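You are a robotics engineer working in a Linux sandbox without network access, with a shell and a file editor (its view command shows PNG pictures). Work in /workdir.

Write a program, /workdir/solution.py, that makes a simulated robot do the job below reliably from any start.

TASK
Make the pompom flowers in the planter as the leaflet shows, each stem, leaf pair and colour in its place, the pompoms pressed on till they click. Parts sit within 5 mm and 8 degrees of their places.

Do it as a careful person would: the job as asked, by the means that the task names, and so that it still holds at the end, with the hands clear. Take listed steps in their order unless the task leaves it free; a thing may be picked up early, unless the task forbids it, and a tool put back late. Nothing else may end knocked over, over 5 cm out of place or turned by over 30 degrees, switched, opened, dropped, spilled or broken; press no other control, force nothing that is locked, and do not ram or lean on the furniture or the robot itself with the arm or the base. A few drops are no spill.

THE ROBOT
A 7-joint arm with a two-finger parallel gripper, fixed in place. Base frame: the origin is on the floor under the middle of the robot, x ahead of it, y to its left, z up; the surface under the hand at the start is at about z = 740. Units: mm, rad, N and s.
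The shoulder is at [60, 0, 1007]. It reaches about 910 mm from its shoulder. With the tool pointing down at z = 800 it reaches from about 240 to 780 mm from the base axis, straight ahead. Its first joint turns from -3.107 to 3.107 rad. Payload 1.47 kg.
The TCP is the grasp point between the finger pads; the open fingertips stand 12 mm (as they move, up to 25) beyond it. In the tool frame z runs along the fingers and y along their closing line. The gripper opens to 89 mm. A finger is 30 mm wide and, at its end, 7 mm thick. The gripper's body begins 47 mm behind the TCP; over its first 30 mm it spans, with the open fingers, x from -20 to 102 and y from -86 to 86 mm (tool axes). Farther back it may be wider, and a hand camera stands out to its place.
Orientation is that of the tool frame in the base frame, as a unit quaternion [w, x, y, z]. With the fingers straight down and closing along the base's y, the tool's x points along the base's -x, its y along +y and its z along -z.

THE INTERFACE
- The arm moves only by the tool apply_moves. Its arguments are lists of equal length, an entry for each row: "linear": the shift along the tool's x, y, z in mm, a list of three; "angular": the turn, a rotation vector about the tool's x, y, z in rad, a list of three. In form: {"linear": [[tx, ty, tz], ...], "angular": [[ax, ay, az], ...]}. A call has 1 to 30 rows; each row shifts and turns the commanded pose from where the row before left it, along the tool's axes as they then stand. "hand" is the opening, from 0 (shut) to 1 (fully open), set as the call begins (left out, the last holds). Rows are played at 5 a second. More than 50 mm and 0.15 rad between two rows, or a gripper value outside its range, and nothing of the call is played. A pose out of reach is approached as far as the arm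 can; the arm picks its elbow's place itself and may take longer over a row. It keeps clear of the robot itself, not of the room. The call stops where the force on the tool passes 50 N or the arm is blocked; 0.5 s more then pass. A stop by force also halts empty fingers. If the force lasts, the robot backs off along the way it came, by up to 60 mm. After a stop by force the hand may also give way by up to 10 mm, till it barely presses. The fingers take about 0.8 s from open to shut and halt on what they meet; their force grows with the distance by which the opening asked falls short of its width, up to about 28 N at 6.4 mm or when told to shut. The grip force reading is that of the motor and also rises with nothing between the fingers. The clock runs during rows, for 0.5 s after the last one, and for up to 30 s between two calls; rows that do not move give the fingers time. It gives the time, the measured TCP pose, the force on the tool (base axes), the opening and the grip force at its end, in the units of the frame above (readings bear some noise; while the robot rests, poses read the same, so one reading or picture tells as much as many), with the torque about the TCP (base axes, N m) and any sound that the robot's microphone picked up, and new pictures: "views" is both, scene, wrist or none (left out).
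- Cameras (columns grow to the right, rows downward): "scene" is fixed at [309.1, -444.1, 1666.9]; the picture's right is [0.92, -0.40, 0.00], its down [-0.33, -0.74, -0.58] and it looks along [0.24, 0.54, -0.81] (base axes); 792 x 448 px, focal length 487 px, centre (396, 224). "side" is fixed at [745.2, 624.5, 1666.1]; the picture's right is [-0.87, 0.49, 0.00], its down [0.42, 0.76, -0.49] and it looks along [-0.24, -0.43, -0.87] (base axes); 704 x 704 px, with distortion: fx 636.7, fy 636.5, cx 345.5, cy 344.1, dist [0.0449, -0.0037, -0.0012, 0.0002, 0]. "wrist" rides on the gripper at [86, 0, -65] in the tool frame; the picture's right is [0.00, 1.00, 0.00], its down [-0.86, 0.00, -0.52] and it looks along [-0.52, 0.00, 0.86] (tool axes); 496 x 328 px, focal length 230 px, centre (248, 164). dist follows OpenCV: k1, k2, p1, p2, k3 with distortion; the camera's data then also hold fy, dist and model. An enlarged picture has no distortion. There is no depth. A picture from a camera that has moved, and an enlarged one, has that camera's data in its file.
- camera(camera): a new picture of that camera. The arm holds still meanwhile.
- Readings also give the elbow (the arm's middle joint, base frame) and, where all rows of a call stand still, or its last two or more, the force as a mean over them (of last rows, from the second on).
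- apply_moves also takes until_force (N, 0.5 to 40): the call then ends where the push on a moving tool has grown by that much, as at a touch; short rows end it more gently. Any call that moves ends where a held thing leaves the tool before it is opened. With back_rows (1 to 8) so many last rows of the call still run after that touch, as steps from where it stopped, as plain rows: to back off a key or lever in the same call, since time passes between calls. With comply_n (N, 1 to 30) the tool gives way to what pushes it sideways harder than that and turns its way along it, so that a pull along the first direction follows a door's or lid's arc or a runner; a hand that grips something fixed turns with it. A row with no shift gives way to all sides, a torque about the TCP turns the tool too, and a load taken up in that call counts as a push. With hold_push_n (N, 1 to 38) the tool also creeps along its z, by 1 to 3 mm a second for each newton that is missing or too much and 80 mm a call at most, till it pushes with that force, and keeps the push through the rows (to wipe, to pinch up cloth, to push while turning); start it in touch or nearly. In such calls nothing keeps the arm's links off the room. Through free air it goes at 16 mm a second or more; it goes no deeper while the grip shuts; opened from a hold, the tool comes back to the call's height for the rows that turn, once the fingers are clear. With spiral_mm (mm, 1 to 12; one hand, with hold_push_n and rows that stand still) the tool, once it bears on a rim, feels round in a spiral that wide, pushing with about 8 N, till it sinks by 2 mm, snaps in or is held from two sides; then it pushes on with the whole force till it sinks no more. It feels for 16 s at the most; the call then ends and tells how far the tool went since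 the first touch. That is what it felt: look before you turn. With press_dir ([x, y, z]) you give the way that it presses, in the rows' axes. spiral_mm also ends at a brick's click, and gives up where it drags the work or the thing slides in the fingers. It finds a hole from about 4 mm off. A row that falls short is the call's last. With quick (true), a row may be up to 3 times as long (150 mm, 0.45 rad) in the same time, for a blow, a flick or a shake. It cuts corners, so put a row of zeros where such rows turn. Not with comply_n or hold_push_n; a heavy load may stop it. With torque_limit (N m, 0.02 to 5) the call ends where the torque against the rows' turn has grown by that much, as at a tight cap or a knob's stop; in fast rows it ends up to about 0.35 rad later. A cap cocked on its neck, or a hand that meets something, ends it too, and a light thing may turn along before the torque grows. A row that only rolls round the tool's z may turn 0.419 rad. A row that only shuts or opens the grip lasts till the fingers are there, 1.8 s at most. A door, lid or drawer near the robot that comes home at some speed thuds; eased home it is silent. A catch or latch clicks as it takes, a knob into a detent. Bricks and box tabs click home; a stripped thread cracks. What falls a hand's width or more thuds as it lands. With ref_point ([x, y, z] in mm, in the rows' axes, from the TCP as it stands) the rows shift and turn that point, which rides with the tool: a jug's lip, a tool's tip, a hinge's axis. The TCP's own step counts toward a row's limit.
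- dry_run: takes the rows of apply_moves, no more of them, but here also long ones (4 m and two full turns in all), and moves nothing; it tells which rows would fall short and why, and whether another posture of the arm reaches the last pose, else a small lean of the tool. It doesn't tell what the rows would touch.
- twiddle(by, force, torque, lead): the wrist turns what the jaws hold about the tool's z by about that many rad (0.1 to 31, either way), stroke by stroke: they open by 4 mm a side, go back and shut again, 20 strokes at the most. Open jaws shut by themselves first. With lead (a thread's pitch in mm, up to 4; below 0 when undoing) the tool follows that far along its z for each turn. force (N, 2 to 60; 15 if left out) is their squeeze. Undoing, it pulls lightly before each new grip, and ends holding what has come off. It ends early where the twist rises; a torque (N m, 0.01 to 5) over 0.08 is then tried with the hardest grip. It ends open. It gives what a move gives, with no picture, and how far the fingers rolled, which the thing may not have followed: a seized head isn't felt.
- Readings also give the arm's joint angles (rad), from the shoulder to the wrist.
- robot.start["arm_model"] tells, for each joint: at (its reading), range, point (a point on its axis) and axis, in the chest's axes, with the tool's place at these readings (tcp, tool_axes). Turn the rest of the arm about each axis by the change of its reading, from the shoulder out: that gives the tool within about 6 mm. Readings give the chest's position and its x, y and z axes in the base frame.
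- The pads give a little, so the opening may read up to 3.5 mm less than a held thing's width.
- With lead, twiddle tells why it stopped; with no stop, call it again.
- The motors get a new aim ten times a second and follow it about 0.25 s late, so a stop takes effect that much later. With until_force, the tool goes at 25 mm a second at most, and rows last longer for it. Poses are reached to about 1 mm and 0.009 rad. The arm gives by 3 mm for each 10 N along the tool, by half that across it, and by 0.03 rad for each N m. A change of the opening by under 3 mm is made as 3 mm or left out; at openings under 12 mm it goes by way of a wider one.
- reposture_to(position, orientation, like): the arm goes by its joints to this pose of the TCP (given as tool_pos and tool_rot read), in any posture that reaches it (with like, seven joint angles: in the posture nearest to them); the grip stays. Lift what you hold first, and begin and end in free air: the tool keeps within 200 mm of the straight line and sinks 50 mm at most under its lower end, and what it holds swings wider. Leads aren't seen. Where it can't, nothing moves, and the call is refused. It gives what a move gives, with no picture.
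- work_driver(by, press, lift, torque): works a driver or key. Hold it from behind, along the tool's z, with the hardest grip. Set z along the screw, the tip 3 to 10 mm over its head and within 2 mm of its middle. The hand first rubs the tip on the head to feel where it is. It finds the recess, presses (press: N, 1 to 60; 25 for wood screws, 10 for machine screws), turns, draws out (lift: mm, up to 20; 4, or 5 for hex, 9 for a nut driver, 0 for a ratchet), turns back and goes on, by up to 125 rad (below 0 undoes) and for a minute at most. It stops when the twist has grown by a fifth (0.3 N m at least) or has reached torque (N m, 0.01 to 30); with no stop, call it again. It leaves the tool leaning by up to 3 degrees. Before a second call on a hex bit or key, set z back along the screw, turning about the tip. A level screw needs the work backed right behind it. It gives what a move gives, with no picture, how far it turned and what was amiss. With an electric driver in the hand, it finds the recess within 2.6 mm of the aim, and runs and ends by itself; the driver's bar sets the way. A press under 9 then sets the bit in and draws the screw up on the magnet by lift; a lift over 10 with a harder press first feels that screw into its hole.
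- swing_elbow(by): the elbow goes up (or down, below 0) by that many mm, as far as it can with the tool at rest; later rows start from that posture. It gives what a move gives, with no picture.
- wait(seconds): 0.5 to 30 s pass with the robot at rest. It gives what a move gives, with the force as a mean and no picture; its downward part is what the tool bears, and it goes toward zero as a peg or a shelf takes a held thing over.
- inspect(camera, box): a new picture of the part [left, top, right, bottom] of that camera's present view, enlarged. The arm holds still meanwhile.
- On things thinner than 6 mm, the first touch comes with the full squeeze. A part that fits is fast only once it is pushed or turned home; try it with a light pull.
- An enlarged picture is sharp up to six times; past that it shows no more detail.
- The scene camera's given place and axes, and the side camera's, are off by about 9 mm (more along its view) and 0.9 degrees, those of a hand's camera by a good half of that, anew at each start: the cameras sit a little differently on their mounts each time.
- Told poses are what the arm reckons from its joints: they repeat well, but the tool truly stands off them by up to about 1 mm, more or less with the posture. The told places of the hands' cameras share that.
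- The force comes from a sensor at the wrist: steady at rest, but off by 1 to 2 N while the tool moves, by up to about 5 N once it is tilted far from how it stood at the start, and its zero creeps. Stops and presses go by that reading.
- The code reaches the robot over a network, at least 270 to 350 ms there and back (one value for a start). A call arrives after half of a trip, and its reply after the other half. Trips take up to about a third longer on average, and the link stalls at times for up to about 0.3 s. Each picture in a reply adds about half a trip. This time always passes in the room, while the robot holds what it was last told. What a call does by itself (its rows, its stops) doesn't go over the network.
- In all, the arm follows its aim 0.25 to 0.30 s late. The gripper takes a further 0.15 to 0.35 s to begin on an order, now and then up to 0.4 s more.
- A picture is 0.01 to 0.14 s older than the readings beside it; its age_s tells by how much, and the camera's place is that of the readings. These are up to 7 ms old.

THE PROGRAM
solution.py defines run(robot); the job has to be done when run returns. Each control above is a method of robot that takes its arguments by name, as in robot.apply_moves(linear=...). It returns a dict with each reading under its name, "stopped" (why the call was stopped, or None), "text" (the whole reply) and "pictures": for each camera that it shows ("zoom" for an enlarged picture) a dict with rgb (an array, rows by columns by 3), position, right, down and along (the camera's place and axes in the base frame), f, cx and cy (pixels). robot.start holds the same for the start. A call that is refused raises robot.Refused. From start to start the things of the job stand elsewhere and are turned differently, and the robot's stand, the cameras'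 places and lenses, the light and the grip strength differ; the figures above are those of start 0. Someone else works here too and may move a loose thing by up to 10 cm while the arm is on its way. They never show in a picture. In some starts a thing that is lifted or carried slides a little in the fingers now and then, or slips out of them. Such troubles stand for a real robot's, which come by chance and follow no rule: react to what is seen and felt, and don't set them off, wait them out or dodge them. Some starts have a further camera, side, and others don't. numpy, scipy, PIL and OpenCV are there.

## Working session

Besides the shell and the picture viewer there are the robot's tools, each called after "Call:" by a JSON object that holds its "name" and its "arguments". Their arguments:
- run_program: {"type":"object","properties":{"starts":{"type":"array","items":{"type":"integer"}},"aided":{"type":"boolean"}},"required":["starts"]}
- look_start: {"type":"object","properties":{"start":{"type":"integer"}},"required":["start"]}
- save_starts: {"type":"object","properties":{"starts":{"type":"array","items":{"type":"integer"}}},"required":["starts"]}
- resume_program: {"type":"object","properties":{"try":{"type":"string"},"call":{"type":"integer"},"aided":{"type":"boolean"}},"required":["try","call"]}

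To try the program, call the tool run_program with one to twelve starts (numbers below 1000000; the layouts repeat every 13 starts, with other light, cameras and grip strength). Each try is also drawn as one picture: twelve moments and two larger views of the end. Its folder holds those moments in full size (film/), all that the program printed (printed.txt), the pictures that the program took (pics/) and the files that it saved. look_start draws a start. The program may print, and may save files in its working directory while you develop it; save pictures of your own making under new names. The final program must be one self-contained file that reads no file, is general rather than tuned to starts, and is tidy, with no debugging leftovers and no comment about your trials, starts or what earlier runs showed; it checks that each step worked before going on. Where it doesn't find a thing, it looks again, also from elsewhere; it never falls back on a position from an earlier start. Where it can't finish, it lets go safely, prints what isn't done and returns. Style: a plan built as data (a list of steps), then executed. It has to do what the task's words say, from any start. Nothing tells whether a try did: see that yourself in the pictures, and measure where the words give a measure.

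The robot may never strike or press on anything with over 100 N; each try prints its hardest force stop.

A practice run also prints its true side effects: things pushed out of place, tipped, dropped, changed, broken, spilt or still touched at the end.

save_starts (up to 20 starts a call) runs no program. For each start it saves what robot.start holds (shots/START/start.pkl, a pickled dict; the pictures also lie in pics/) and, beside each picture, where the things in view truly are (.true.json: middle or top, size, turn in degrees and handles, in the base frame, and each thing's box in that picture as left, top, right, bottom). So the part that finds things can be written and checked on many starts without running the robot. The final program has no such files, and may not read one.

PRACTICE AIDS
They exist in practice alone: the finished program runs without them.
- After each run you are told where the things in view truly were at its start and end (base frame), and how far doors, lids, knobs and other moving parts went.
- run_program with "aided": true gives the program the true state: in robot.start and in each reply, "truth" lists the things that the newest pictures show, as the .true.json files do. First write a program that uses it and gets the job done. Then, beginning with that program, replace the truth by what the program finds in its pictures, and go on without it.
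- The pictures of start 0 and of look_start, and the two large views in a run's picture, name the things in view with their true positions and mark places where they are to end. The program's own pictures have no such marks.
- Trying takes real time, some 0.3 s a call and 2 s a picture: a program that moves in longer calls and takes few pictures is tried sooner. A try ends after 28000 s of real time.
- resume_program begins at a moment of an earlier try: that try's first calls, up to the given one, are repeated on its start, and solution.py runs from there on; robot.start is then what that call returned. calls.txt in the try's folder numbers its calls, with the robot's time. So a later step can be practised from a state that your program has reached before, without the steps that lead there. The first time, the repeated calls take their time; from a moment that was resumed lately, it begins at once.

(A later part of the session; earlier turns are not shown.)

```bash
cd /workdir; cat src/p4_fitting.py src/p5_finding.py
```

```text
# ---------------------------------------------------------------- fitting shapes to pictures

def outline(view, T, pieces, spacing):
    """Points (the shape's frame) about spacing mm apart on the silhouette of a shape made of
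    convex pieces, and the silhouette's outward normals in the picture."""
    hulls = []
    for piece in pieces:
        pixels = view.project(apply(T, piece))
        order = cv2.convexHull(pixels.astype(np.float32), returnPoints=False)[:, 0]
        edges = np.roll(pixels[order], -1, 0) - pixels[order]
        lengths = norm(edges) + 1e-9
        hulls.append((piece[order], pixels[order], lengths, edges[:, ::-1] * [1, -1] / lengths[:, None]))
    step = spacing * np.clip(view.scale(apply(T, pieces[0].mean(0))), 0.1, 30)
    points, normals = [], []
    for i, (corners, _, lengths, outward) in enumerate(hulls):
        ends = np.cumsum(lengths)
        marks = np.arange(step / 2, ends[-1], step)
        k = np.searchsorted(ends, marks)
        share = 1 - (ends[k] - marks) / lengths[k]
        spots = corners[k] + share[:, None] * (corners[(k + 1) % len(corners)] - corners[k])
        pixels = view.project(apply(T, spots))
        free = np.ones(len(spots), bool)
        for j, (_, rim, _, rim_normals) in enumerate(hulls):
            if j != i:
                free &= (pixels @ rim_normals.T - np.sum(rim * rim_normals, 1)).max(1) > 0.1 * step
        points.append(spots[free])
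        normals.append(outward[k][free])
    return np.vstack(points), np.vstack(normals)


def edge_offsets(view, mask, pixels, normals, reach):
    """How far along each normal the nearest way out of the mask lies (NaN: none within reach)."""
    steps = np.arange(-int(reach) - 1, int(reach) + 2.0)
    inside = sample(mask, pixels[:, None] + steps[:, None] * normals[:, None]) > 0.5
    middles = steps[:-1] + 0.5
    away = np.where(inside[:, :-1] & ~inside[:, 1:], np.abs(middles), np.inf)
    rough = middles[away.argmin(1)]
    fine = np.arange(-2.5, 3.0, 0.5)
    colours = sample(view.smooth, pixels[:, None] + (rough[:, None] + fine)[..., None] * normals[:, None])
    change = np.maximum(0, np.einsum("nkc,nc->nk", np.diff(colours, axis=1), colours[:, -1] - colours[:, 0]))
    weights = change ** 2 + 1e-9
    offsets = rough + weights @ (fine[:-1] + 0.25) / weights.sum(1)
    return np.where(np.isfinite(away.min(1)), offsets, np.nan)


@dataclass
class Fit:
    pose: np.ndarray
    share: float    # of the outline in view that lies on an edge in the pictures
    length: float   # of the outline in view


def fit_shape(sights, pieces, T, reach=6.0, trust=(20, 20, 20, 1, 1, 1), spacing=1.5, band=0.5, rounds=12,
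              frame=None, blockers=(), usable=None):
    """Moves a shape from the pose T till its outline lies on the masks' edges.

    sights: (view, mask) pairs. An edge is first sought within reach, in the end within band.
    trust: how far T may be off along and about the axes of frame (the base's, at the shape's middle).
    Outline that blockers hide is left out, as is what usable (a test of points) turns down."""
    if frame is None:
        frame = pose(p=apply(T, np.vstack(pieces)).mean(0))
    first, moved, stiffness = inv(frame) @ T, np.eye(4), np.diag(np.asarray(trust, float) ** -2)
    for round_no in range(rounds + 1):
        T, width = frame @ moved @ first, max(band, reach * 0.65 ** round_no)
        rows, misses, total = [np.zeros((0, 6))], [np.zeros(0)], 0
        for view, mask in sights:
            points, normals = outline(view, T, pieces, spacing)
            points = apply(T, points)
            shown = view.shows(points, 2) & ~view.hidden(points, blockers) & (usable is None or usable(points))
            points, normals = points[shown], normals[shown]
            if not len(points):
                continue
            pixels, scale = view.project(points), view.scale(points)
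            offsets = edge_offsets(view, mask, pixels, normals, 2 * width * scale.mean() + 1) / scale
            flat = np.sum(normals * (pixels - view.centre), 1, keepdims=True) / view.f
            outward = np.hstack([normals, -flat]) @ view.pose[:3, :3].T @ frame[:3, :3]
            levers = apply(inv(frame), points) - moved[:3, 3]
            found = np.isfinite(offsets)
            rows.append(np.hstack([outward, np.cross(levers, outward)])[found])
            misses.append(offsets[found])
            total += len(points)
        J, miss = np.vstack(rows), np.concatenate(misses)
        if round_no == rounds:
            return Fit(T, np.sum(np.abs(miss) < 1.5 * band) / max(total, 20), total * spacing)
        weights = spacing / 3 / width ** 2 / (1 + (2 * miss / width) ** 2)
        pull = stiffness @ np.r_[moved[:3, 3], rotvec(moved[:3, :3])]
        step = np.linalg.solve(J.T @ (J * weights[:, None]) + stiffness, J.T @ (weights * miss) - pull)
        moved = nudged(moved, step)


# ---------------------------------------------------------------- finding the large things

CELL = 5.0
CELLS = np.stack(np.meshgrid(np.arange(150, 1150, CELL), np.arange(-950, 950, CELL), [0], indexing="ij"), -1)[:, :, 0]
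ON_THE_TABLE = np.array([1, 1, 1e-3, 1e-5, 1e-5, 0.01]) * 15     # trust: a shift and a turn about z


def top_down(sights, z):
    """For each sight, its mask as seen on the cells at a height, and the weight to give it."""
    cells = CELLS + z * UP
    values = np.array([sample(mask, view.project(cells)) for view, mask in sights])
    return values, np.array([view.shows(cells) * view.scale(cells) ** 2 for view, _ in sights])


def mean_map(sights, z):
    values, weights = top_down(sights, z)
    return ((values * weights).sum(0) + 0.005) / (weights.sum(0) + 0.01)


def best_rectangle(chart, half, yaws, z, sides=((0, 0),)):
    """Where on the chart a rectangle stands out most from the strip round it, and by how much.
    With sides (ways along its x and y), it must stand out from the strip's part on each of them."""
    span = np.ceil((np.hypot(*half) + 20) / CELL) * CELL
    offsets = np.stack(np.meshgrid(*[np.arange(-span, span + 1, CELL)] * 2, [0], indexing="ij"), -1)[:, :, 0]
    within_reach = (CELLS[..., 0] > 300) & (norm(CELLS) < 1050)
    best = (-np.inf, None)
    for yaw in yaws:
        R = turn(yaw * UP)
        gap = Solid(pose(R), (*half, 1e3)).distance(offsets)
        strips = [(gap > 4) & (gap < 20) & (offsets @ R[:, :2] @ side > -30) for side in sides]
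        patterns = [np.float32((gap < -3) / (gap < -3).sum() - strip / strip.sum()) for strip in strips]
        scores = np.min([cv2.filter2D(np.float32(chart), -1, pattern) for pattern in patterns], 0) * within_reach
        cell = np.unravel_index(scores.argmax(), scores.shape)
        best = max(best, (scores[cell], pose(R, CELLS[cell] + z * UP)), key=lambda b: b[0])
    return best


def fit_large(kind, sights, T, reach=14.0):
    return fit_shape(sights, kind.pieces, T, reach, ON_THE_TABLE, spacing=6, band=2)


def white_sight(view, palette):
    """The view, blind where parts cover things, and its white mask."""
    parts = ndimage.binary_dilation(palette.green(view) + palette.vivid(view) > 0, iterations=2)
    return replace(view, blind=np.maximum(view.blind, parts)), palette.white(view)


def find_planter(views, palette):
    sights, top = [white_sight(view, palette) for view in views], TABLE + PLANTER_HEIGHT
    score, T = best_rectangle(mean_map(sights, top), (155, 41), np.arange(0, 180, 3) * DEG, top, [(0, 1), (0, -1)])
    fit = fit_large(PLANTER, sights, T)
    if score < 0.2 or fit.share < 0.6:
        raise Trouble("the planter isn't seen")
    return fit.pose


def peg_contrast(board, view, wood):
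    """How much lighter than round about the picture is where the board has its pegs."""
    ring = heading(np.arange(12) * 30 * DEG)
    contrasts = [0.0]
    for x, y in PEGS[board.kind.name]:
        spots = apply(board.pose, np.vstack([3.5 * ring + 13 * UP, 16 * ring + 6 * UP]) + [x, y, 0])
        pixels = view.project(spots)
        wooden = sample(wood, pixels) > 0.5
        if view.shows(spots).all() and wooden[:12].mean() > 0.7 and wooden[12:].mean() > 0.4:
            light = np.log(sample(view.smooth, pixels).mean(-1) + 4)
            contrasts.append(np.clip(np.median(light[:12]) - np.median(light[12:][wooden[12:]]), -0.05, 0.3))
    return np.mean(contrasts)


def spot_boards(views, palette):
    """The poses of the wooden boards, each up to a half turn."""
    sights = [(view, (1 + palette.wood(view) - palette.table(view)) / 2) for view in views]
    chart, poses = mean_map(sights, TABLE + 6), []
    for _ in BOARDS:
        score, T = best_rectangle(chart, (105, 145), np.arange(0, 180, 3) * DEG, TABLE)
        if score > 0.45:
            poses.append(T)
            chart[Thing(BOARDS[0], T).distance(CELLS + TABLE * UP) < 5] = 0.2
    return poses


def make_out_board(views, palette, T):
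    """Which board lies at about T, and which way round: its pegs tell, in the first view."""
    sights = [(view, palette.wood(view)) for view in views]
    T = fit_large(BOARDS[0], sights, T).pose
    choices = [Thing(kind, T @ pose(turn(yaw * UP))) for kind in BOARDS for yaw in (0, np.pi)]
    return max(choices, key=lambda board: peg_contrast(board, *sights[0]))


def chart_table(views, palette):
    """The cells that some picture shows as bare table."""
    values, weights = top_down([(view, palette.table(view)) for view in views], TABLE)
    bare = ndimage.binary_opening(((values > 0.9) & (weights > 0)).any(0), iterations=2)
    labels, _ = ndimage.label(bare)
    return bare & (np.bincount(labels.ravel())[labels] > 400)


def find_leaflet(views, palette, bare):
    chart = np.where(bare, 0, mean_map([(view, palette.white(view)) for view in views], TABLE))
    score, T = best_rectangle(chart, (60, 210), np.arange(-60, 61, 2) * DEG, TABLE, sides=[(-1, 0)])
    return [Thing(LEAFLET, T @ pose(p=[-60, 0, 0]))] if score > 0.45 else []


def find_walls(bare):
    """Walls are taken to stand along the table's far edge and its two ends."""
    middle, size, angle = cv2.minAreaRect(CELLS[bare][:, :2].astype(np.float32))
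    walls = []
    for k in range(4):
        R = turn((angle + 90 * k) * DEG * UP)
        if R[0, 0] > -0.7:
            walls.append(Solid(pose(R, np.r_[middle, TABLE] + (size[k % 2] / 2 + 200) * R[:, 0]), (200, 2000, 2000)))
    return walls


# ---------------------------------------------------------------- the planter's holes

def find_hole(view, palette, place, reach):
    """The pixel of the middle of the dark hole nearest to a place on the planter, or None."""
    scale, pixel = view.scale(place), view.project(place)
    span = (reach + 2 * HOLE_RADIUS) * scale
    fine = max(1.0, 5 / scale)
    offsets = np.stack(np.meshgrid(*[np.arange(-span, span, 1 / fine)] * 2), -1)
    light = sample(view.rgb.mean(-1).astype(np.float32), pixel + offsets)
    dark = (light < 0.62 * np.percentile(light, 70)) & (sample(palette.green(view), pixel + offsets) < 0.5)
    labels, count = ndimage.label(ndimage.binary_fill_holes(ndimage.binary_opening(dark, iterations=2)))
    area = np.pi * (HOLE_RADIUS * scale * fine) ** 2 * -view.ray(pixel)[2]
    found = []
    for label in range(1, count + 1):
        blob = labels == label
        if 0.55 * area < blob.sum() < 1.5 * area and blob[1:-1, 1:-1].sum() == blob.sum():
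            middle = offsets[blob].mean(0)
            if norm(offsets[blob] - middle).max() < 1.35 * HOLE_RADIUS * scale:
                found.append(pixel + middle)
    found = [spot for spot in found if view.shows(view.at_height(spot, place[2]), 0.9 * HOLE_RADIUS * scale)]
    return min(found, key=lambda spot: norm(spot - pixel), default=None)


def hole_rim(planter, hole):
    """Where a hole (-2 to 2) turns dark, just under its chamfer."""
    return apply(planter, [HOLE_PITCH * hole, 0, -0.8])


def calibrate(views, palette, planter):
    """The camera's true pose in its told one and the planter's pose, from the holes in the views."""
    seen = [(view, hole, find_hole(view, palette, hole_rim(planter, hole), 20))
            for view in views for hole in range(-2, 3)]
    seen = [sighting for sighting in seen if sighting[2] is not None]
    if len(seen) < 14:
        raise Trouble("too few of the planter's holes are seen")

    def poses(x):
        return pose(turn(x[3:6]), x[:3]), nudged(planter, np.r_[x[6:9], 0, 0, x[9]])

    def misses(x):
        correction, place = poses(x)
        rows = [x[:9] / [40, 40, 80, 0.06, 0.06, 0.06, 100, 100, 2.5]]
        for view, hole, pixel in seen:
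            rim, true = hole_rim(place, hole), replace(view, pose=view.told @ correction)
            rows.append((true.project(rim) - pixel) / true.scale(rim))
        return np.concatenate(rows)

    sizes = [1, 1, 1, 0.005, 0.005, 0.005, 1, 1, 1, 0.01]
    result = least_squares(misses, np.zeros(10), x_scale=sizes, loss="soft_l1", f_scale=0.3)
    if np.median(np.abs(result.fun)) > 0.5:
        raise Trouble("the planter's holes don't agree between the pictures")
    return poses(result.x)


# ---------------------------------------------------------------- finding pompoms

def fit_part(part, views, palette, reach, trust=(20, 20, 20, 1, 1, 1), **options):
    """Fits a part's outline to the views, beginning at its pose. A pompom's outline is fuzzy and
    shows no turn; that of a lying stem is blurred by its shine."""
    if part.kind in POMPOMS:
        masks, trust = map(palette.vivid, views), (*trust[:3], 1e-5, 1e-5, 1e-5)
        options.update(spacing=2.5, band=1.2)
    else:
        masks = map(palette.green, views)
        options.update(band=1.2 if part.kind in STEMS and part.tilt > 30 * DEG else 0.5)
    return fit_shape(list(zip(views, masks)), part.kind.pieces, part.pose, reach, trust, **options)


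def disc(view, centre, radius):
    return view.blot(np.array([[*centre, radius]])) > 0


def spot_pompoms(view, palette, height):
    """Kind and rough middle of each pompom in one picture, were it at about that height."""
    vivid = palette.vivid(view)
    if view.blind is not None:
        vivid = vivid * (view.blind < 0.5)
    whole = ndimage.binary_fill_holes(ndimage.binary_closing(np.pad(vivid, 3), iterations=2))[3:-3, 3:-3]
    depth = ndimage.distance_transform_edt(np.pad(whole, 1))[1:-1, 1:-1]
    spots = []
    while depth.max() > 3:
        pixel = np.array(np.unravel_index(depth.argmax(), depth.shape)[::-1])
        radius, middle = depth.max(), view.at_height(pixel, height)
        cv2.circle(depth, tuple(int(v) for v in pixel), int(1.5 * radius), 0, -1)
        if 0.6 < radius / view.scale(middle) / FLUFF_RADIUS < 1.6:
            face = disc(view, middle, 0.8 * radius / view.scale(middle)) & (vivid > 0)
            if face.any():
                spots.append((palette.pompom_of(view.rgb[face].mean(0)), middle, radius))
    return spots


def find_pompoms(views, palette, height, blockers):
    """The pompoms that at least two of the views show, as if they stood upright."""
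    spots = [(view, *spot) for view in views for spot in spot_pompoms(view, palette, height)]
    found = []
    for kind in POMPOMS:
        rays = [(view.place, unit(middle - view.place)) for view, seen, middle, _ in spots if seen is kind]
        fits = []
        for (a, along_a), (b, along_b) in combinations(rays, 2):
            (s, t), *_ = np.linalg.lstsq(np.array([along_a, -along_b]).T, b - a, rcond=None)
            ends = np.array([a + s * along_a, b + t * along_b])
            if norm(ends[0] - ends[1]) < 14 and TABLE + 8 < ends[0, 2] < SKY:
                guess = Thing(kind, pose(p=ends.mean(0) - kind.middle))
                fits.append(fit_part(guess, views, palette, 8, blockers=blockers))
        best = max(fits, key=lambda fit: fit.share, default=None)
        if best and best.share > 0.55:
            found.append(Thing(kind, best.pose))
    return found


def find_socket(view, palette, centre):
    """The way a pompom's socket points, if the picture shows its wooden bead; else None."""
    scale = view.scale(centre)
    red, blue = np.moveaxis(palette.tint(cv2.GaussianBlur(view.smooth, (0, 0), 0.35 * scale)), -1, 0)
    bead = disc(view, centre, POMPOM_RADIUS - 1.7) & (red > 0.05) & (red < 0.65) & (blue > -0.55) & (blue < 0.08)
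    labels, _ = ndimage.label(ndimage.binary_closing(bead, iterations=int(scale) + 1))
    blob = ndimage.binary_fill_holes(labels == 1 + np.bincount(labels.ravel(), minlength=2)[1:].argmax())
    if blob.sum() < 15 * scale ** 2:
        return None
    ray = view.ray(np.argwhere(blob).mean(0)[::-1])
    nearest = view.place + ray * ((centre - view.place) @ ray) - centre
    return unit(nearest - ray * np.sqrt(max(0, 19.5 ** 2 - nearest @ nearest)))


# ---------------------------------------------------------------- finding stems and leaves

VOXEL = 3.0


def carve(sights, middle, radius):
    """The points round middle that are green in every sight."""
    span = np.arange(-radius, radius, VOXEL)
    points = grid(middle[0] + span, middle[1] + span, np.arange(TABLE + 1.5, SKY - 30, VOXEL), 0)[:, :3]
    for view, mask in sights:
        points = points[sample(mask, view.project(points)) > 0.3]
        points = points[view.shows(points)]
    return points


def longest_run(cloud, random):
    """The ends of the straight stretch that holds most of the cloud, and which points it holds."""
    best = np.zeros(len(cloud), bool)
    for a, b in cloud[random.integers(len(cloud), size=(150, 2))]:
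        if 15 < norm(b - a) < 160:
            along = (cloud - a) @ unit(b - a)
            near = norm(cloud - a - np.outer(along, unit(b - a))) < 9
            order = np.sort(along[near])
            breaks = order[:-1][np.diff(order) > 9] + 1
            held = near & (np.searchsorted(breaks, along) == np.searchsorted(breaks, 0))
            best = held if held.sum() > best.sum() else best
    if best.sum() < 3:
        return cloud[:2], np.ones(len(cloud), bool)
    middle = cloud[best].mean(0)
    axis = np.linalg.svd(cloud[best] - middle, full_matrices=False)[2][0]
    along = (cloud[best] - middle) @ (axis := axis * np.sign(axis[2] + 1e-9))
    return middle + np.outer([along.min(), along.max()], axis), best


def guesses(ends, floor):
    """Kinds and poses of the green parts that might stretch between two ends, the lower one first.
    An upright stem there would stand on floor."""
    axis, length = unit(ends[1] - ends[0]), norm(ends[1] - ends[0])
    if axis[2] > 0.9:
        foot = ends[1] - axis * (ends[1, 2] - floor) / axis[2]
        return [(kind, pose(swing(UP, axis), foot)) for kind in STEMS if abs(norm(ends[1] - foot) - kind.length) < 17]
    found = [(kind, pose(swing(UP, way), ends.mean(0) - kind.length / 2 * way))
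             for kind in STEMS if -14 < kind.length - length < 22 for way in (axis, -axis)]
    if 28 < length < 110:
        across = unit(np.cross(UP, axis))
        slides = [0] if 52 < length < 76 else [length / 2 - 32, 32 - length / 2]
        for slide, roll in product(slides, np.arange(0, 360, 45) * DEG):
            R = np.array([axis, across, np.cross(axis, across)]).T @ turn(roll * X)
            found.append((LEAF, pose(R, ends.mean(0) + slide * axis - R @ LEAF.middle)))
    return found


def settled(part, floor):
    """A part that is about at the floor's height rests on it. If about upright, a leaf pair stands
    exactly so; a stem may lean in its hole."""
    foot, axis, lowest = part.pose[:3, 3], part.pose[:3, 2], part.points[part.points[:, 2].argmin()]
    if part.kind is LEAF and part.tilt < 7 * DEG and abs(foot[2] - floor(foot)) < 3:
        return Thing(LEAF, pose(swing(axis, UP) @ part.pose[:3, :3], [*part.centre[:2], floor(foot)]))
    if part.kind in STEMS and part.tilt < 10 * DEG and abs(foot[2] - floor(foot)) < 8:
        return Thing(part.kind, shifted(part.pose, (floor(foot) - foot[2]) * axis))
    gap = lowest[2] - floor(lowest)
    axes = axes_along(axis) if part.kind in STEMS else part.pose[:3, :3]
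    return Thing(part.kind, pose(axes, foot - gap * UP * (-4 < gap < 2)))


def find_greens(views, palette, middle, radius, known, blockers, floor):
    """The stems and leaf pairs round middle, other than the known ones."""
    sights = [(view, palette.green(view)) for view in views]
    cloud, random, found = carve(sights, middle, radius), np.random.default_rng(0), []
    for thing in known:
        cloud = cloud[thing.distance(cloud) > 7]
    while len(cloud) > 25:
        ends, held = longest_run(cloud, random)
        if held.sum() < 25:
            break
        rough = [(kind, fit_shape(sights, kind.pieces, T, spacing=3, band=0.8, rounds=6))
                 for kind, T in guesses(ends, floor(ends[0]))]
        fits = []
        for kind, first in sorted(rough, key=lambda guess: -guess[1].share)[:2]:
            fit = fit_part(Thing(kind, first.pose), views, palette, 2.5, blockers=blockers)
            if fit.share > 0.55:
                fits.append((first.share + fit.share, Thing(kind, fit.pose)))
        if fits:
            thing = settled(max(fits, key=lambda fit: fit[0])[1], floor)
            near = thing.distance(cloud) < 7
            if (near & held).sum() > 15:
                found.append(thing)
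                held = near
        cloud = cloud[~held]
    return found
```

```bash
cd /workdir; sed -n 150,319p src/p2_arm.py | head -175
```

```text
        self.note(self.robot.reposture_to(position=target[:3, 3].tolist(), orientation=[w, x, y, z],
                                          like=like.tolist()))


# ---------------------------------------------------------------- pictures

def sample(image, pixels):
    """The image's values at the pixels, interpolated."""
    flat = np.asarray(pixels, np.float32).reshape(-1, 2)
    rows = np.resize(flat, (len(flat) // 1024 + 1, min(max(len(flat), 1), 1024), 2))
    values = cv2.remap(image, rows, None, cv2.INTER_LINEAR, borderMode=cv2.BORDER_REPLICATE)
    return values.reshape(-1, *image.shape[2:])[:len(flat)].reshape(np.shape(pixels)[:-1] + image.shape[2:])


def carried(T, balls):
    return np.hstack([apply(T, balls[:, :3]), balls[:, 3:]])


@dataclass
class View:
    """A picture with its camera. The camera's frame is right, down, along."""
    rgb: np.ndarray
    told: np.ndarray
    f: float
    centre: np.ndarray
    pose: np.ndarray
    blind: np.ndarray = None    # where the hand and its load hide the table

    @classmethod
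    def of(cls, picture, correction=np.eye(4)):
        axes = np.array([picture["right"], picture["down"], picture["along"]]).T
        told = pose(Rotation.from_matrix(axes).as_matrix(), picture["position"])
        centre = np.array([picture["cx"], picture["cy"]]) - 0.5
        return cls(np.asarray(picture["rgb"]), told, picture["f"], centre, told @ correction)

    @cached_property
    def smooth(self):
        return cv2.GaussianBlur(self.rgb.astype(np.float32), (0, 0), 0.8)

    @property
    def place(self):
        return self.pose[:3, 3]

    @property
    def size(self):
        return np.array(self.rgb.shape[1::-1])

    def project(self, points):
        local = (np.asarray(points, float) - self.place) @ self.pose[:3, :3]
        return self.centre + self.f * local[..., :2] / np.maximum(local[..., 2:], 1.0)

    def scale(self, point):
        """Pixels per mm at a point."""
        return self.f / ((np.asarray(point) - self.place) @ self.pose[:3, 2])

    def ray(self, pixels):
        flat = (np.asarray(pixels, float) - self.centre) / self.f
        return unit(np.concatenate([flat, np.ones_like(flat[..., :1])], -1) @ self.pose[:3, :3].T)

    def at_height(self, pixels, z):
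        rays = self.ray(pixels)
        return self.place + rays * (z - self.place[2]) / np.minimum(rays[..., 2:], -1e-3)

    def shows(self, points, border=0.0):
        pixels = self.project(points)
        inside = np.all((pixels >= border) & (pixels <= self.size - 1 - border), axis=-1)
        return inside if self.blind is None else inside & (sample(self.blind, pixels) < 0.5)

    def hidden(self, points, solids):
        """Which of the points lie in or behind one of the solids."""
        towards = unit(self.place - points)
        way = points + np.multiply.outer([0, 12, 28, 50, 80, 120], towards)
        return np.any([np.zeros(way.shape[1:-1], bool)] + [solid.distance(way).min(0) < 0 for solid in solids], 0)

    def blot(self, balls):
        """A mask of the balls (base frame) as this picture would show them."""
        mask = np.zeros(self.rgb.shape[:2], np.float32)
        balls = balls[(balls[:, :3] - self.place) @ self.pose[:3, 2] > 30]
        for pixel, radius in zip(self.project(balls[:, :3]), balls[:, 3] * self.scale(balls[:, :3])):
            cv2.circle(mask, tuple(int(round(v)) for v in pixel), int(radius + 1), 1, -1)
        return mask

    def without(self, things, margin):
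        """This view, blind also where it would show the things."""
        balls = [carried(thing.pose, thing.kind.balls + [0, 0, 0, margin]) for thing in things]
        return replace(self, blind=np.maximum(self.blind, self.blot(np.vstack([NO_LOAD] + balls))))


def from_above(azimuths, elevations):
    """Directions that rise by each of the elevations towards each of the azimuths."""
    return np.vstack([heading(np.atleast_1d(azimuths)) * np.cos(e) + UP * np.sin(e) for e in np.atleast_1d(elevations)])


class Eye:
    """The hand camera: where to take it for a look, and its enlarged pictures."""

    def __init__(self, arm):
        self.arm = arm
        self.correction = np.eye(4)
        self.lens = View.of(arm.robot.camera(camera="wrist")["pictures"]["wrist"])
        self.told_mount = inv(arm.pose) @ self.lens.told

    @property
    def mount(self):
        """The camera's pose in the tool frame."""
        return self.told_mount @ self.correction

    def in_the_way(self):
        return np.vstack([balls_in_view(self.arm.opening), self.arm.load])

    def view_of(self, picture):
        view = View.of(picture, self.correction)
        view.blind = view.blot(carried(self.arm.pose, self.in_the_way() + [0, 0, 0, 2]))
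        return view

    def picture(self):
        return self.view_of(self.arm.robot.camera(camera="wrist")["pictures"]["wrist"])

    def close_up(self, points, border):
        """An enlarged picture that shows the points with border mm round them."""
        points, lens = np.atleast_2d(points), replace(self.lens, pose=self.arm.pose @ self.mount)
        pixels, spare = lens.project(points) + 0.5, border * lens.scale(points)[:, None]
        low, high = np.clip([(pixels - spare).min(0), (pixels + spare).max(0)], 0, lens.size)
        size = lens.size * np.clip(((high - low) / lens.size).max(), 1 / 6, 1)
        corner = np.clip((low + high - size) / 2, 0, lens.size - size)
        box = np.r_[corner, corner + size].round().astype(int).tolist()
        return self.view_of(self.arm.robot.inspect(camera="wrist", box=box)["pictures"]["zoom"])

    def sees(self, points, radius, balls):
        """Which of the points are in the picture and clear of the balls (all in the tool frame)."""
        seen = apply(inv(self.mount), points)
        size = radius / norm(seen)
        flat = seen[:, :2] / np.maximum(seen[:, 2:], 1.0)
        balls = carried(inv(self.mount), balls)
        apart = np.arccos(np.clip(unit(seen) @ unit(balls[:, :3]).T, -1, 1)) - balls[:, 3] / norm(balls[:, :3])
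        inside = np.all(np.abs(flat) < self.lens.centre / self.lens.f - 1.25 * size[:, None], 1)
        return inside & (apart.min(1) > size + 0.03)

    def viewpoint(self, point, radius, places, blockers=(), solids=None, axes=None):
        """The tool pose nearest at hand that puts the camera at one of the places, with a free view
        of the ball at point, room to the solids and, if given, one of those axes. None if there is none."""
        arm, mount = self.arm, self.mount
        ways = np.linspace(point + radius * unit(places - point), places, 40)
        room = np.linspace(min(0.7 * radius, 20), 2, 40)[:, None]
        places = places[np.all([np.ones(len(places))] + [(s.distance(ways) > room).all(0) for s in blockers], 0)]
        if axes is None:
            outward = np.cross(unit((point - arm.kinematics.shoulder) * [1, 1, 0]), UP)
            across = np.cross(UP, outward)
            leans = [0 * UP, 0.3 * outward, 0.6 * outward, -0.4 * outward, 0.45 * across, -0.45 * across]
            axes = np.concatenate([hand_down(np.arange(0, 360, 20) * DEG, lean) for lean in leans])
        tools = pose(axes[None], places[:, None] - axes @ mount[:3, 3]).reshape(-1, 4, 4)
        tools = tools[self.sees(apply(inv(tools), point), radius, self.in_the_way())]
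        if not len(tools):
            return None
        postures, good = arm.kinematics.inverse(tools)
        askew = angle_between((tools @ mount)[:, :3, 2], point - (tools @ mount)[:, :3, 3])
        cost = np.abs(postures - arm.joints) @ [2, 2, 1, 1, 1, 1, 0.6] + 1.5 * askew
        order = np.flatnonzero(good)[np.argsort(cost[good])]
        for batch in np.array_split(order, len(order) // 25 + 1):
            if len(batch) and (roomy := arm.gaps(tools[batch], postures[batch], solids=solids) > 22).any():
                return tools[batch[roomy.argmax()]]
        return None

    def look(self, point, radius, places, **options):
        """Goes and takes an enlarged picture of the ball at point; None if it can't be seen so."""
        target = self.viewpoint(point, radius, places, **options)
        if target is None:
            return None
        self.arm.travel(target)
        return self.close_up(point, radius)
```

```bash
cd /workdir; sed -n 1,150p src/p2_arm.py | sed -n 78,150p; cat src/p6_scene.py
```

```text
        postures, good = self.kinematics.inverse(tops, q)
        top, posture = (tops[good.argmax()], postures[good.argmax()]) if good.any() else (T, q)
        rows = int(norm((top - T)[:3, 3]) / 30 + 0.9)
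        return np.concatenate([T[None], between(T, top, max(rows, 1))[:rows]]), np.linspace(q, posture, rows + 1)

    def crossing(self, a, b):
        """Poses and postures, a row apart, between two postures on the straight way in joint space."""
        probe = self.kinematics.forward(np.linspace(a, b, 13))[0]
        steps = inv(probe[:-1]) @ probe[1:]
        rows = 12 * max(norm(steps[:, :3, 3]).max() / 40, norm(rotvec(steps[:, :3, :3])).max() / 0.125)
        postures = np.linspace(a, b, int(rows) + 3)[1:-1]
        return self.kinematics.forward(postures)[0], postures

    def way_to(self, target):
        """Poses that lead to the target with room to spare: over everything, unless it is near."""
        goal, good = self.kinematics.inverse(target)
        if not good[0]:
            raise Trouble("a pose is out of reach")
        here, goal = self.kinematics.inverse(self.pose, self.joints)[0][0], goal[0]
        ends = np.array([self.pose, target])
        room = self.gaps(ends, np.array([here, goal]))
        high = SKY + (ends[:, 2, 3] - self.lowest(ends)).max()
        near = norm((target - self.pose)[:2, 3]) < 60 and np.abs(goal - here)[6] < 0.8
        best = (-np.inf, None)
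        for height in [ends[:, 2, 3].max()] * int(near) + [high, high + 50, high + 100, high - 50]:
            up, down = self.climb(self.pose, here, height), self.climb(target, goal, height)
            legs = zip(up, self.crossing(up[1][-1], down[1][-1]), down)
            path, postures = (np.concatenate([first[1:], middle, last[::-1]]) for first, middle, last in legs)
            way = np.cumsum(norm(np.diff(path[:, :3, 3], axis=0, prepend=self.pose[None, :3, 3])))
            wanted = np.minimum(40, np.minimum(room[0] + 0.1 * way, room[1] + 0.1 * (way[-1] - way)) - 4)
            gaps = self.gaps(path, postures)
            spare = (gaps - wanted).min() - 100 * (gaps.min() < min(room.min() - 4, 6))
            best = max(best, (spare, path), key=lambda b: b[0])
            if spare >= 0:
                break
        if best[0] < -60:
            raise Trouble("no clear way")
        return np.concatenate([best[1], [target] * 2])

    def raise_elbow(self):
        """Left to itself the elbow drifts aside, towards the things in the room."""
        upright = self.kinematics.inverse(self.pose)[0][0]
        elbows = self.kinematics.forward([self.joints, upright])[1][:, 3]
        if norm(elbows[0] - elbows[1]) > 70 and elbows[0, 2] < elbows[1, 2] - 8:
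            self.note(self.robot.swing_elbow(by=float(elbows[1, 2] - elbows[0, 2])))

    def travel(self, target):
        """Takes the tool to a pose in free air. Coming down among things, it feels its way."""
        path = self.way_to(target)
        rising = np.cumprod(np.diff(path[:, 2, 3], prepend=self.pose[2, 3]) > 15) > 0
        free = np.flatnonzero(np.r_[True, rising | (self.lowest(path) > SKY - 25)])[-1]
        for part, options in ((path[:free], {}), (path[free:], {"until_force": 12})):
            if len(part):
                self.raise_elbow()
                if stopped := self.play(part, **options)["stopped"]:
                    raise Trouble("stopped on the way: " + stopped)
        if norm(self.pose[:3, 3] - target[:3, 3]) > 12:
            raise Trouble("fell short of a pose")

    def ease(self, point, target):
        """Brings a point of the tool frame down to 2 mm over the target. The arm ignores corrections
        under a millimetre, so these ride on short steps down."""
        for height, gain in ((8, 1.0), (5, 0.6), (2, 0.5)):
            miss = target + height * UP - apply(self.pose, point)
            if stopped := self.shift(miss * [gain, gain, 1], 5, until_force=6)["stopped"]:
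                return stopped
        return None

    def square_up(self, target):
        """Changes to the elbow-up posture at a pose high over the table."""
        x, y, z, w = Rotation.from_matrix(target[:3, :3]).as_quat()
        like = self.kinematics.inverse(target)[0][0]
        self.note(self.robot.reposture_to(position=target[:3, 3].tolist(), orientation=[w, x, y, z],


# ---------------------------------------------------------------- keeping track of the table

TABLE_TOP = block((1500, 1500, 100), [600, 0, TABLE - 100])
UP_TO_THE_SKY = block((1500, 1500, 100), [600, 0, SKY - 115])


class Scene:
    """What stands where, as last seen."""

    def __init__(self):
        self.planter = None     # its pose
        self.boards, self.leaflet, self.walls = [], [], []
        self.bare = None        # the cells that are bare table
        self.loose = []
        self.planted = {}       # step: the pose of its part in the planter's frame
        self.upright = {}       # kind of pompom: whether it was last put down upright
        self.stale = True       # things may be anywhere

    def planter_moved(self, seen_at):
        return norm(apply(seen_at, PLANTER.points) - apply(self.planter, PLANTER.points)).max() > 4

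    def planted_part(self, step):
        return Thing(step.kind, self.planter @ self.planted[step])

    def planted_parts(self):
        return [self.planted_part(step) for step in self.planted]

    def parts(self, but=None):
        """All the parts that aren't in the hand, but for one."""
        return [part for part in self.loose + self.planted_parts()
                if but is None or part.kind is not but.kind or norm(part.centre - but.centre) > 12]

    def flower(self, hole):
        """The steps whose parts are planted at a hole, from the stem up."""
        return [step for step in PLAN if step.hole == hole and step in self.planted]

    def floor(self, point):
        """The height on which an upright part stands at a point: table, board or a hole's bottom."""
        spot = np.r_[point[:2], TABLE + 3]
        if Thing(PLANTER, self.planter).distance(spot) < 0:
            return TABLE + PLANTER_HEIGHT - HOLE_DEPTH
        return TABLE + 6 * any(board.solids[0].distance(spot) < 4 for board in self.boards)

    def large(self):
        """The solids that may hide a part."""
        things = self.leaflet + ([] if self.planter is None else [Thing(PLANTER, self.planter)])
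        rails = [board.solids[1] for board in self.boards if board.kind is BOARDS[0]]
        return rails + [solid for thing in things for solid in thing.solids]

    def supports(self):
        return [TABLE_TOP] + [board.solids[0] for board in self.boards]

    def standing(self, without=None):
        """Every solid that stands on the supports, but for one part's."""
        pegs = [solid for board in self.boards for solid in board.solids[-2 * len(PEGS[board.kind.name]):]]
        return self.walls + self.large() + pegs + [solid for part in self.parts(without) for solid in part.solids]

    def solids(self):
        return self.supports() + self.standing()

    def free_spots(self, near):
        """A few places of bare table with room round them, the best first."""
        inland = CELL * ndimage.distance_transform_edt(ndimage.binary_fill_holes(np.pad(self.bare, 1)))[1:-1, 1:-1]
        bare = ndimage.binary_erosion(self.bare, iterations=6) & (inland > 55)
        spots = (CELLS + TABLE * UP)[bare][::3]
        solids = self.standing() + self.supports()[1:]
        room = np.min([solid.distance(spots + 10 * UP) for solid in solids] + [inland[bare][::3]], axis=0)
        cost = (np.maximum(0, 150 - room) / 50) ** 2 + ((norm(spots - [60, 0, TABLE]) - 480) / 90) ** 2
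        cost += norm(spots - near) / 400 + 100 * (room < 50)
        chosen = []
        while len(chosen) < 5 and cost.min() < 100:
            chosen.append(spots[cost.argmin()])
            cost[norm(spots - chosen[-1]) < 70] = np.inf
        return chosen


class Finder:
    """Looks over the table and keeps the scene up to date."""

    # Where the camera goes along y for a survey, and which side of the hand it is on.
    STATIONS = ((110, -1), (-390, -1), (-170, 1), (330, 1), (560, 1), (-600, -1))

    def __init__(self, eye, scene):
        self.eye, self.arm, self.scene = eye, eye.arm, scene
        self.palette = None
        self.surveys = 0

    def anything(self):
        """What to keep clear of when parts may stand anywhere."""
        return self.scene.solids() + [UP_TO_THE_SKY]

    def from_the_sky(self, point, radius, directions):
        """A close-up taken with the whole hand higher than anything on the table."""
        overhang = max(25, self.arm.load[:, 2].max(initial=0))
        height = max(SKY + 75 + overhang - point[2], 3 * radius, 160)
        places = point + directions * height / directions[:, 2:]
        blockers = [solid for solid in self.scene.large() if solid.distance(point) > 0.9 * min(radius, 30)]
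        return self.eye.look(point, radius, places, blockers=blockers, solids=self.anything())

    def all_round(self, point, radius):
        """Up to three close-ups from well-spread directions."""
        directions, views, used = from_above(np.arange(0, 360, 30) * DEG, np.array([50, 63, 78]) * DEG), [], []
        while len(views) < 3:
            choice = directions
            if len(views) == 2:
                aside = np.abs(directions @ unit(np.cross(*used))) > 0.35
                choice = directions[aside] if aside.any() else directions
            view = self.from_the_sky(point, radius, choice) or self.from_the_sky(point, radius, directions)
            if view is None:
                break
            views.append(view)
            used.append(unit(view.place - point))
            directions = directions[angle_between(directions, used[-1]) > 32 * DEG]
        return views

    def sweep(self):
        """Wide pictures of the whole table; each sweep takes them from other places."""
        scene, views = self.scene, []
        x = (520, 430, 580)[self.surveys % 3]
        self.surveys += 1
        for y, side in self.STATIONS:
            target = pose(hand_down(side * np.pi / 2), [x, y - 86 * side, SKY + 110])
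            postures, good = self.arm.kinematics.inverse(target)
            if good[0] and self.arm.gaps(target, postures, solids=self.anything())[0] > 50:
                self.arm.travel(target)
                views.append(self.eye.picture())
            if len(views) == 4 and not scene.walls:
                self.palette = Palette(views)
                self.chart(views)
        return views

    def chart(self, views):
        scene = self.scene
        scene.bare = chart_table(views, self.palette)
        scene.walls = find_walls(scene.bare)
        scene.leaflet = find_leaflet(views, self.palette, scene.bare) or scene.leaflet

    def calibrate(self, planter):
        """Finds how the camera truly sits on the hand, and gives the planter's exact pose."""
        views = []
        for way, elevation in ((0, 88), (90, 55), (135, 48), (180, 55), (270, 55), (0, 55)):
            ways = azimuth(planter[:3, 0]) + (way + np.array([-20, 0, 20])) * DEG
            places = planter[:3, 3] + from_above(ways, elevation * DEG) * 260 / np.sin(elevation * DEG)
            target = self.eye.viewpoint(planter[:3, 3], 90, places, self.scene.large(), self.anything())
            if target is not None:
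                self.arm.travel(target)
                views.append(self.eye.close_up([hole_rim(planter, -2), hole_rim(planter, 2)], 30))
        self.eye.correction, planter = calibrate(views, self.palette, planter)
        return planter

    def survey(self):
        """Finds everything anew."""
        scene = self.scene
        scene.stale = True
        views = self.sweep()
        planter = find_planter(views, self.palette)
        if scene.planter is None:
            planter = self.calibrate(planter)
            views = [replace(view, pose=view.told @ self.eye.correction) for view in views]
        self.note_planter(planter)
        self.chart(views)
        scene.boards = []
        for T in spot_boards(views, self.palette):
            top = self.from_the_sky(T[:3, 3], 120, from_above(np.arange(0, 360, 45) * DEG, [75 * DEG, 88 * DEG]))
            scene.boards.append(make_out_board([top] * (top is not None) + views, self.palette, T))
        self.check_row()
        pending = [step for step in PLAN if step not in scene.planted]
        if pending and self.surveys > 1:
            self.inspect_closely(pending[0])    # a part that got away may have fallen into its place
        self.take_stock(views)
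        scene.stale = False

    def note_planter(self, planter):
        """The row counts from the robot's left, and keeps its sense if the planter is moved."""
        sense = -Y if self.scene.planter is None else self.scene.planter[:3, 0]
        planter = planter @ pose(turn(np.pi * UP * (planter[:3, 0] @ sense < 0)))
        if self.scene.planter is None or self.scene.planter_moved(planter):
            self.scene.planter = planter

    def planter_in_place(self, view):
        fit = fit_large(PLANTER, [white_sight(view, self.palette)], self.scene.planter, 8)
        return fit.share > 0.55 and not self.scene.planter_moved(fit.pose)

    def find_planter_again(self):
        """Looks for the planter round where it stood. The hand may be holding a part."""
        views, near = [], self.scene.planter[:3, 3]
        for way in (90, 270):
            directions = from_above((way + np.array([-60, -30, 0, 30, 60])) * DEG, [65 * DEG, 80 * DEG])
            if self.from_the_sky(near, 100, directions):
                views.append(self.eye.picture())
        self.note_planter(find_planter(views or [self.eye.picture()], self.palette))

    def refit(self, part, views, reach, trust, **options):
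        """Fits a part to the views. Its outline doesn't show behind other things, or before its like."""
        others = self.scene.parts(but=part)
        alike = [other for other in others if (other.kind in POMPOMS) == (part.kind in POMPOMS)]
        blockers = self.scene.large() + [solid for other in others for solid in other.solids]
        views = [view.without(alike, 2) for view in views]
        return fit_part(part, views, self.palette, reach, trust, blockers=blockers, **options)

    def inspect(self, step, views):
        """Notes how the step's part sits at its place, if the views show it there."""
        scene, kind = self.scene, step.kind
        place = scene.planter @ step.place
        trust = (1.5, 1.5, 1.5, 0.03, 0.03, 1e-5) if kind in STEMS else (2.5, 2.5, 2, 0.04, 0.04, 0.2)
        fits = []
        for yaw in (0, 20, -20, 40, -40, 60, -60, 80, -80) if kind is LEAF else (0,):
            guess = Thing(kind, place @ pose(turn(yaw * DEG * UP)))
            fit = self.refit(guess, views, 5, trust, frame=pose(p=place[:3, 3]))
            if fit.share > 0.55 and norm(Thing(kind, fit.pose).centre - guess.centre) < 8:
                fits.append(fit)
                if fit.share > 0.75:
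                    break
        if fits:
            scene.planted[step] = inv(scene.planter) @ max(fits, key=lambda fit: fit.share).pose
        return bool(fits)

    def inspect_closely(self, step):
        centre = apply(self.scene.planter @ step.place, step.kind.middle)
        return self.inspect(step, self.all_round(centre, step.kind.radius + 15))

    def check_row(self):
        """Looks how all that was planted sits, and forgets what isn't there. What carries a part is there."""
        scene = self.scene
        if not scene.planted:
            return
        views = self.all_round(scene.planter[:3, 3] + 60 * UP, 150)
        if views and not self.planter_in_place(views[-1]):
            self.find_planter_again()
        for step in [step for step in reversed(PLAN) if step in scene.planted]:
            carries = step is not scene.flower(step.hole)[-1]
            if not (carries and step.kind in STEMS or self.inspect(step, views) or self.inspect_closely(step) or carries):
                del scene.planted[step]

    def on_the_table(self, view, point):
        scene = self.scene
        return (point[0] > 170 and not view.hidden(point[None], scene.walls)[0]
                and not any(view.hidden(point[None] + 4 * UP, thing.solids)[0] for thing in scene.leaflet))

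    def take_stock(self, views):
        """Notes the loose parts that the wide views show, and looks closely at every green one."""
        scene = self.scene
        scene.loose = []
        for kind in set(POMPOMS) - {step.kind for step in scene.planted}:
            spots = [(radius * -view.ray(view.project(middle))[2], middle) for view in views
                     for seen, middle, radius in spot_pompoms(view, self.palette, TABLE + 24)
                     if seen is kind and self.on_the_table(view, middle)]
            if spots:
                scene.loose.append(Thing(kind, pose(p=max(spots, key=lambda spot: spot[0])[1] - kind.middle), 15))
        tried = []
        while len(tried) < 14:
            spots = [spot for view in views for spot in self.green_spots(view)
                     if all(norm(spot - other) > 30 for other in tried)]
            if not spots:
                break
            tried.append(min(spots, key=lambda spot: norm(spot - self.arm.pose[:3, 3])))
            self.examine(np.mean([spot for spot in spots if norm(spot - tried[-1]) < 75], 0) + 55 * UP, 125)

    def green_spots(self, view):
        """Places on the table of green patches that no known part accounts for."""
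        labels, count = ndimage.label(self.palette.green(view) > view.without(self.scene.parts(), 7).blind)
        spots = []
        for label in range(1, count + 1):
            points = view.at_height(np.argwhere(labels == label)[:, ::-1], TABLE + 15)
            foot = points[norm(points - view.place).argmin()]
            if len(points) > 90 * view.scale(foot) ** 2 > 15 and self.on_the_table(view, foot):
                spots.append(foot)
        return spots

    def examine(self, point, radius):
        """Looks closely at what lies round a point and notes it. Gives the parts and the views."""
        scene, views = self.scene, self.all_round(point, radius)
        if len(views) < 2:
            return [], views

        def covered(part):
            corners = Solid(part.pose @ pose(p=part.kind.middle), np.ptp(part.kind.points, axis=0) / 2, 3).corners
            return np.abs(corners - point)[:, :2].max() < radius + 20 and all(v.shows(corners).all() for v in views)

        blockers = scene.large()
        found = find_greens(views, self.palette, point, radius + 20, scene.planted_parts(), blockers, scene.floor)
        found += find_pompoms(views, self.palette, point[2], blockers)
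        planted = {step.kind for step in scene.planted if step.kind in POMPOMS}
        found = [part for part in found if covered(part) and part.kind not in planted]

        def superseded(old):
            return covered(old) or any(norm(old.centre - new.centre) < 15 or old.kind is new.kind in POMPOMS
                                       for new in found)

        scene.loose = [old for old in scene.loose if not superseded(old)] + found
        return found, views

    def locate(self, kind):
        """A loose part of that kind, freshly and closely seen. If it isn't where it was noted,
        other things may have been moved too."""
        scene = self.scene
        for _ in range(4):
            surveyed = scene.stale
            if surveyed:
                self.survey()
            known = [part for part in scene.loose if part.kind is kind]
            if known:
                guess = min(known, key=self.handiness)
                found, views = self.examine(guess.centre, kind.radius + (30 if kind in STEMS else 40))
                found = [part for part in found if part.kind is kind]
                part = min(found, key=lambda part: norm(part.centre - guess.centre), default=None)
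                if part and (surveyed or norm(part.centre - guess.centre) < guess.doubt):
                    if kind in POMPOMS:
                        self.orient(part, views)
                    return part
            scene.stale = True
        raise Trouble(f"no {kind.name} is found")

    def handiness(self, part):
        """Lower for a part that stands upright, near the robot and near the hand."""
        return 150 * min(part.tilt, 1) + norm(part.centre) / 3 + norm(part.centre - self.arm.pose[:3, 3])

    def orient(self, pompom, views):
        """Turns the pompom's pose to where its socket is. One that may have rolled is also looked at
        from low down; a socket that isn't seen is on a side that can't be seen, else underneath."""
        scene, centre = self.scene, pompom.centre
        sockets = [socket for view in views if (socket := find_socket(view, self.palette, centre)) is not None]
        if not sockets and scene.upright.get(pompom.kind, scene.floor(centre) > TABLE):
            return
        ways, blockers = np.arange(0, 360, 15) * DEG, scene.standing(without=pompom)
        unseen = np.full(len(ways), np.pi)
        for apart, elevation in product((70 * DEG, 40 * DEG), (17 * DEG, 25 * DEG)):
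            while not sockets and unseen.max() > apart:
                directions = from_above(ways[unseen > apart], elevation)
                view = self.eye.look(centre, 27, np.vstack([centre + d * directions for d in (190, 280)]), blockers=blockers)
                if view is None:
                    break
                unseen = np.minimum(unseen, np.abs(wrap(ways - azimuth(view.place - centre))))
                sockets += [socket] if (socket := find_socket(view, self.palette, centre)) is not None else []
        if not sockets and unseen.max() > 50 * DEG:
            sockets = [from_above(ways[unseen.argmax()], -31 * DEG)[0]]
        if sockets:
            R = axes_along(-unit(np.sum(sockets, axis=0)))
            pompom.pose = pose(R, centre - R @ pompom.kind.middle)
```

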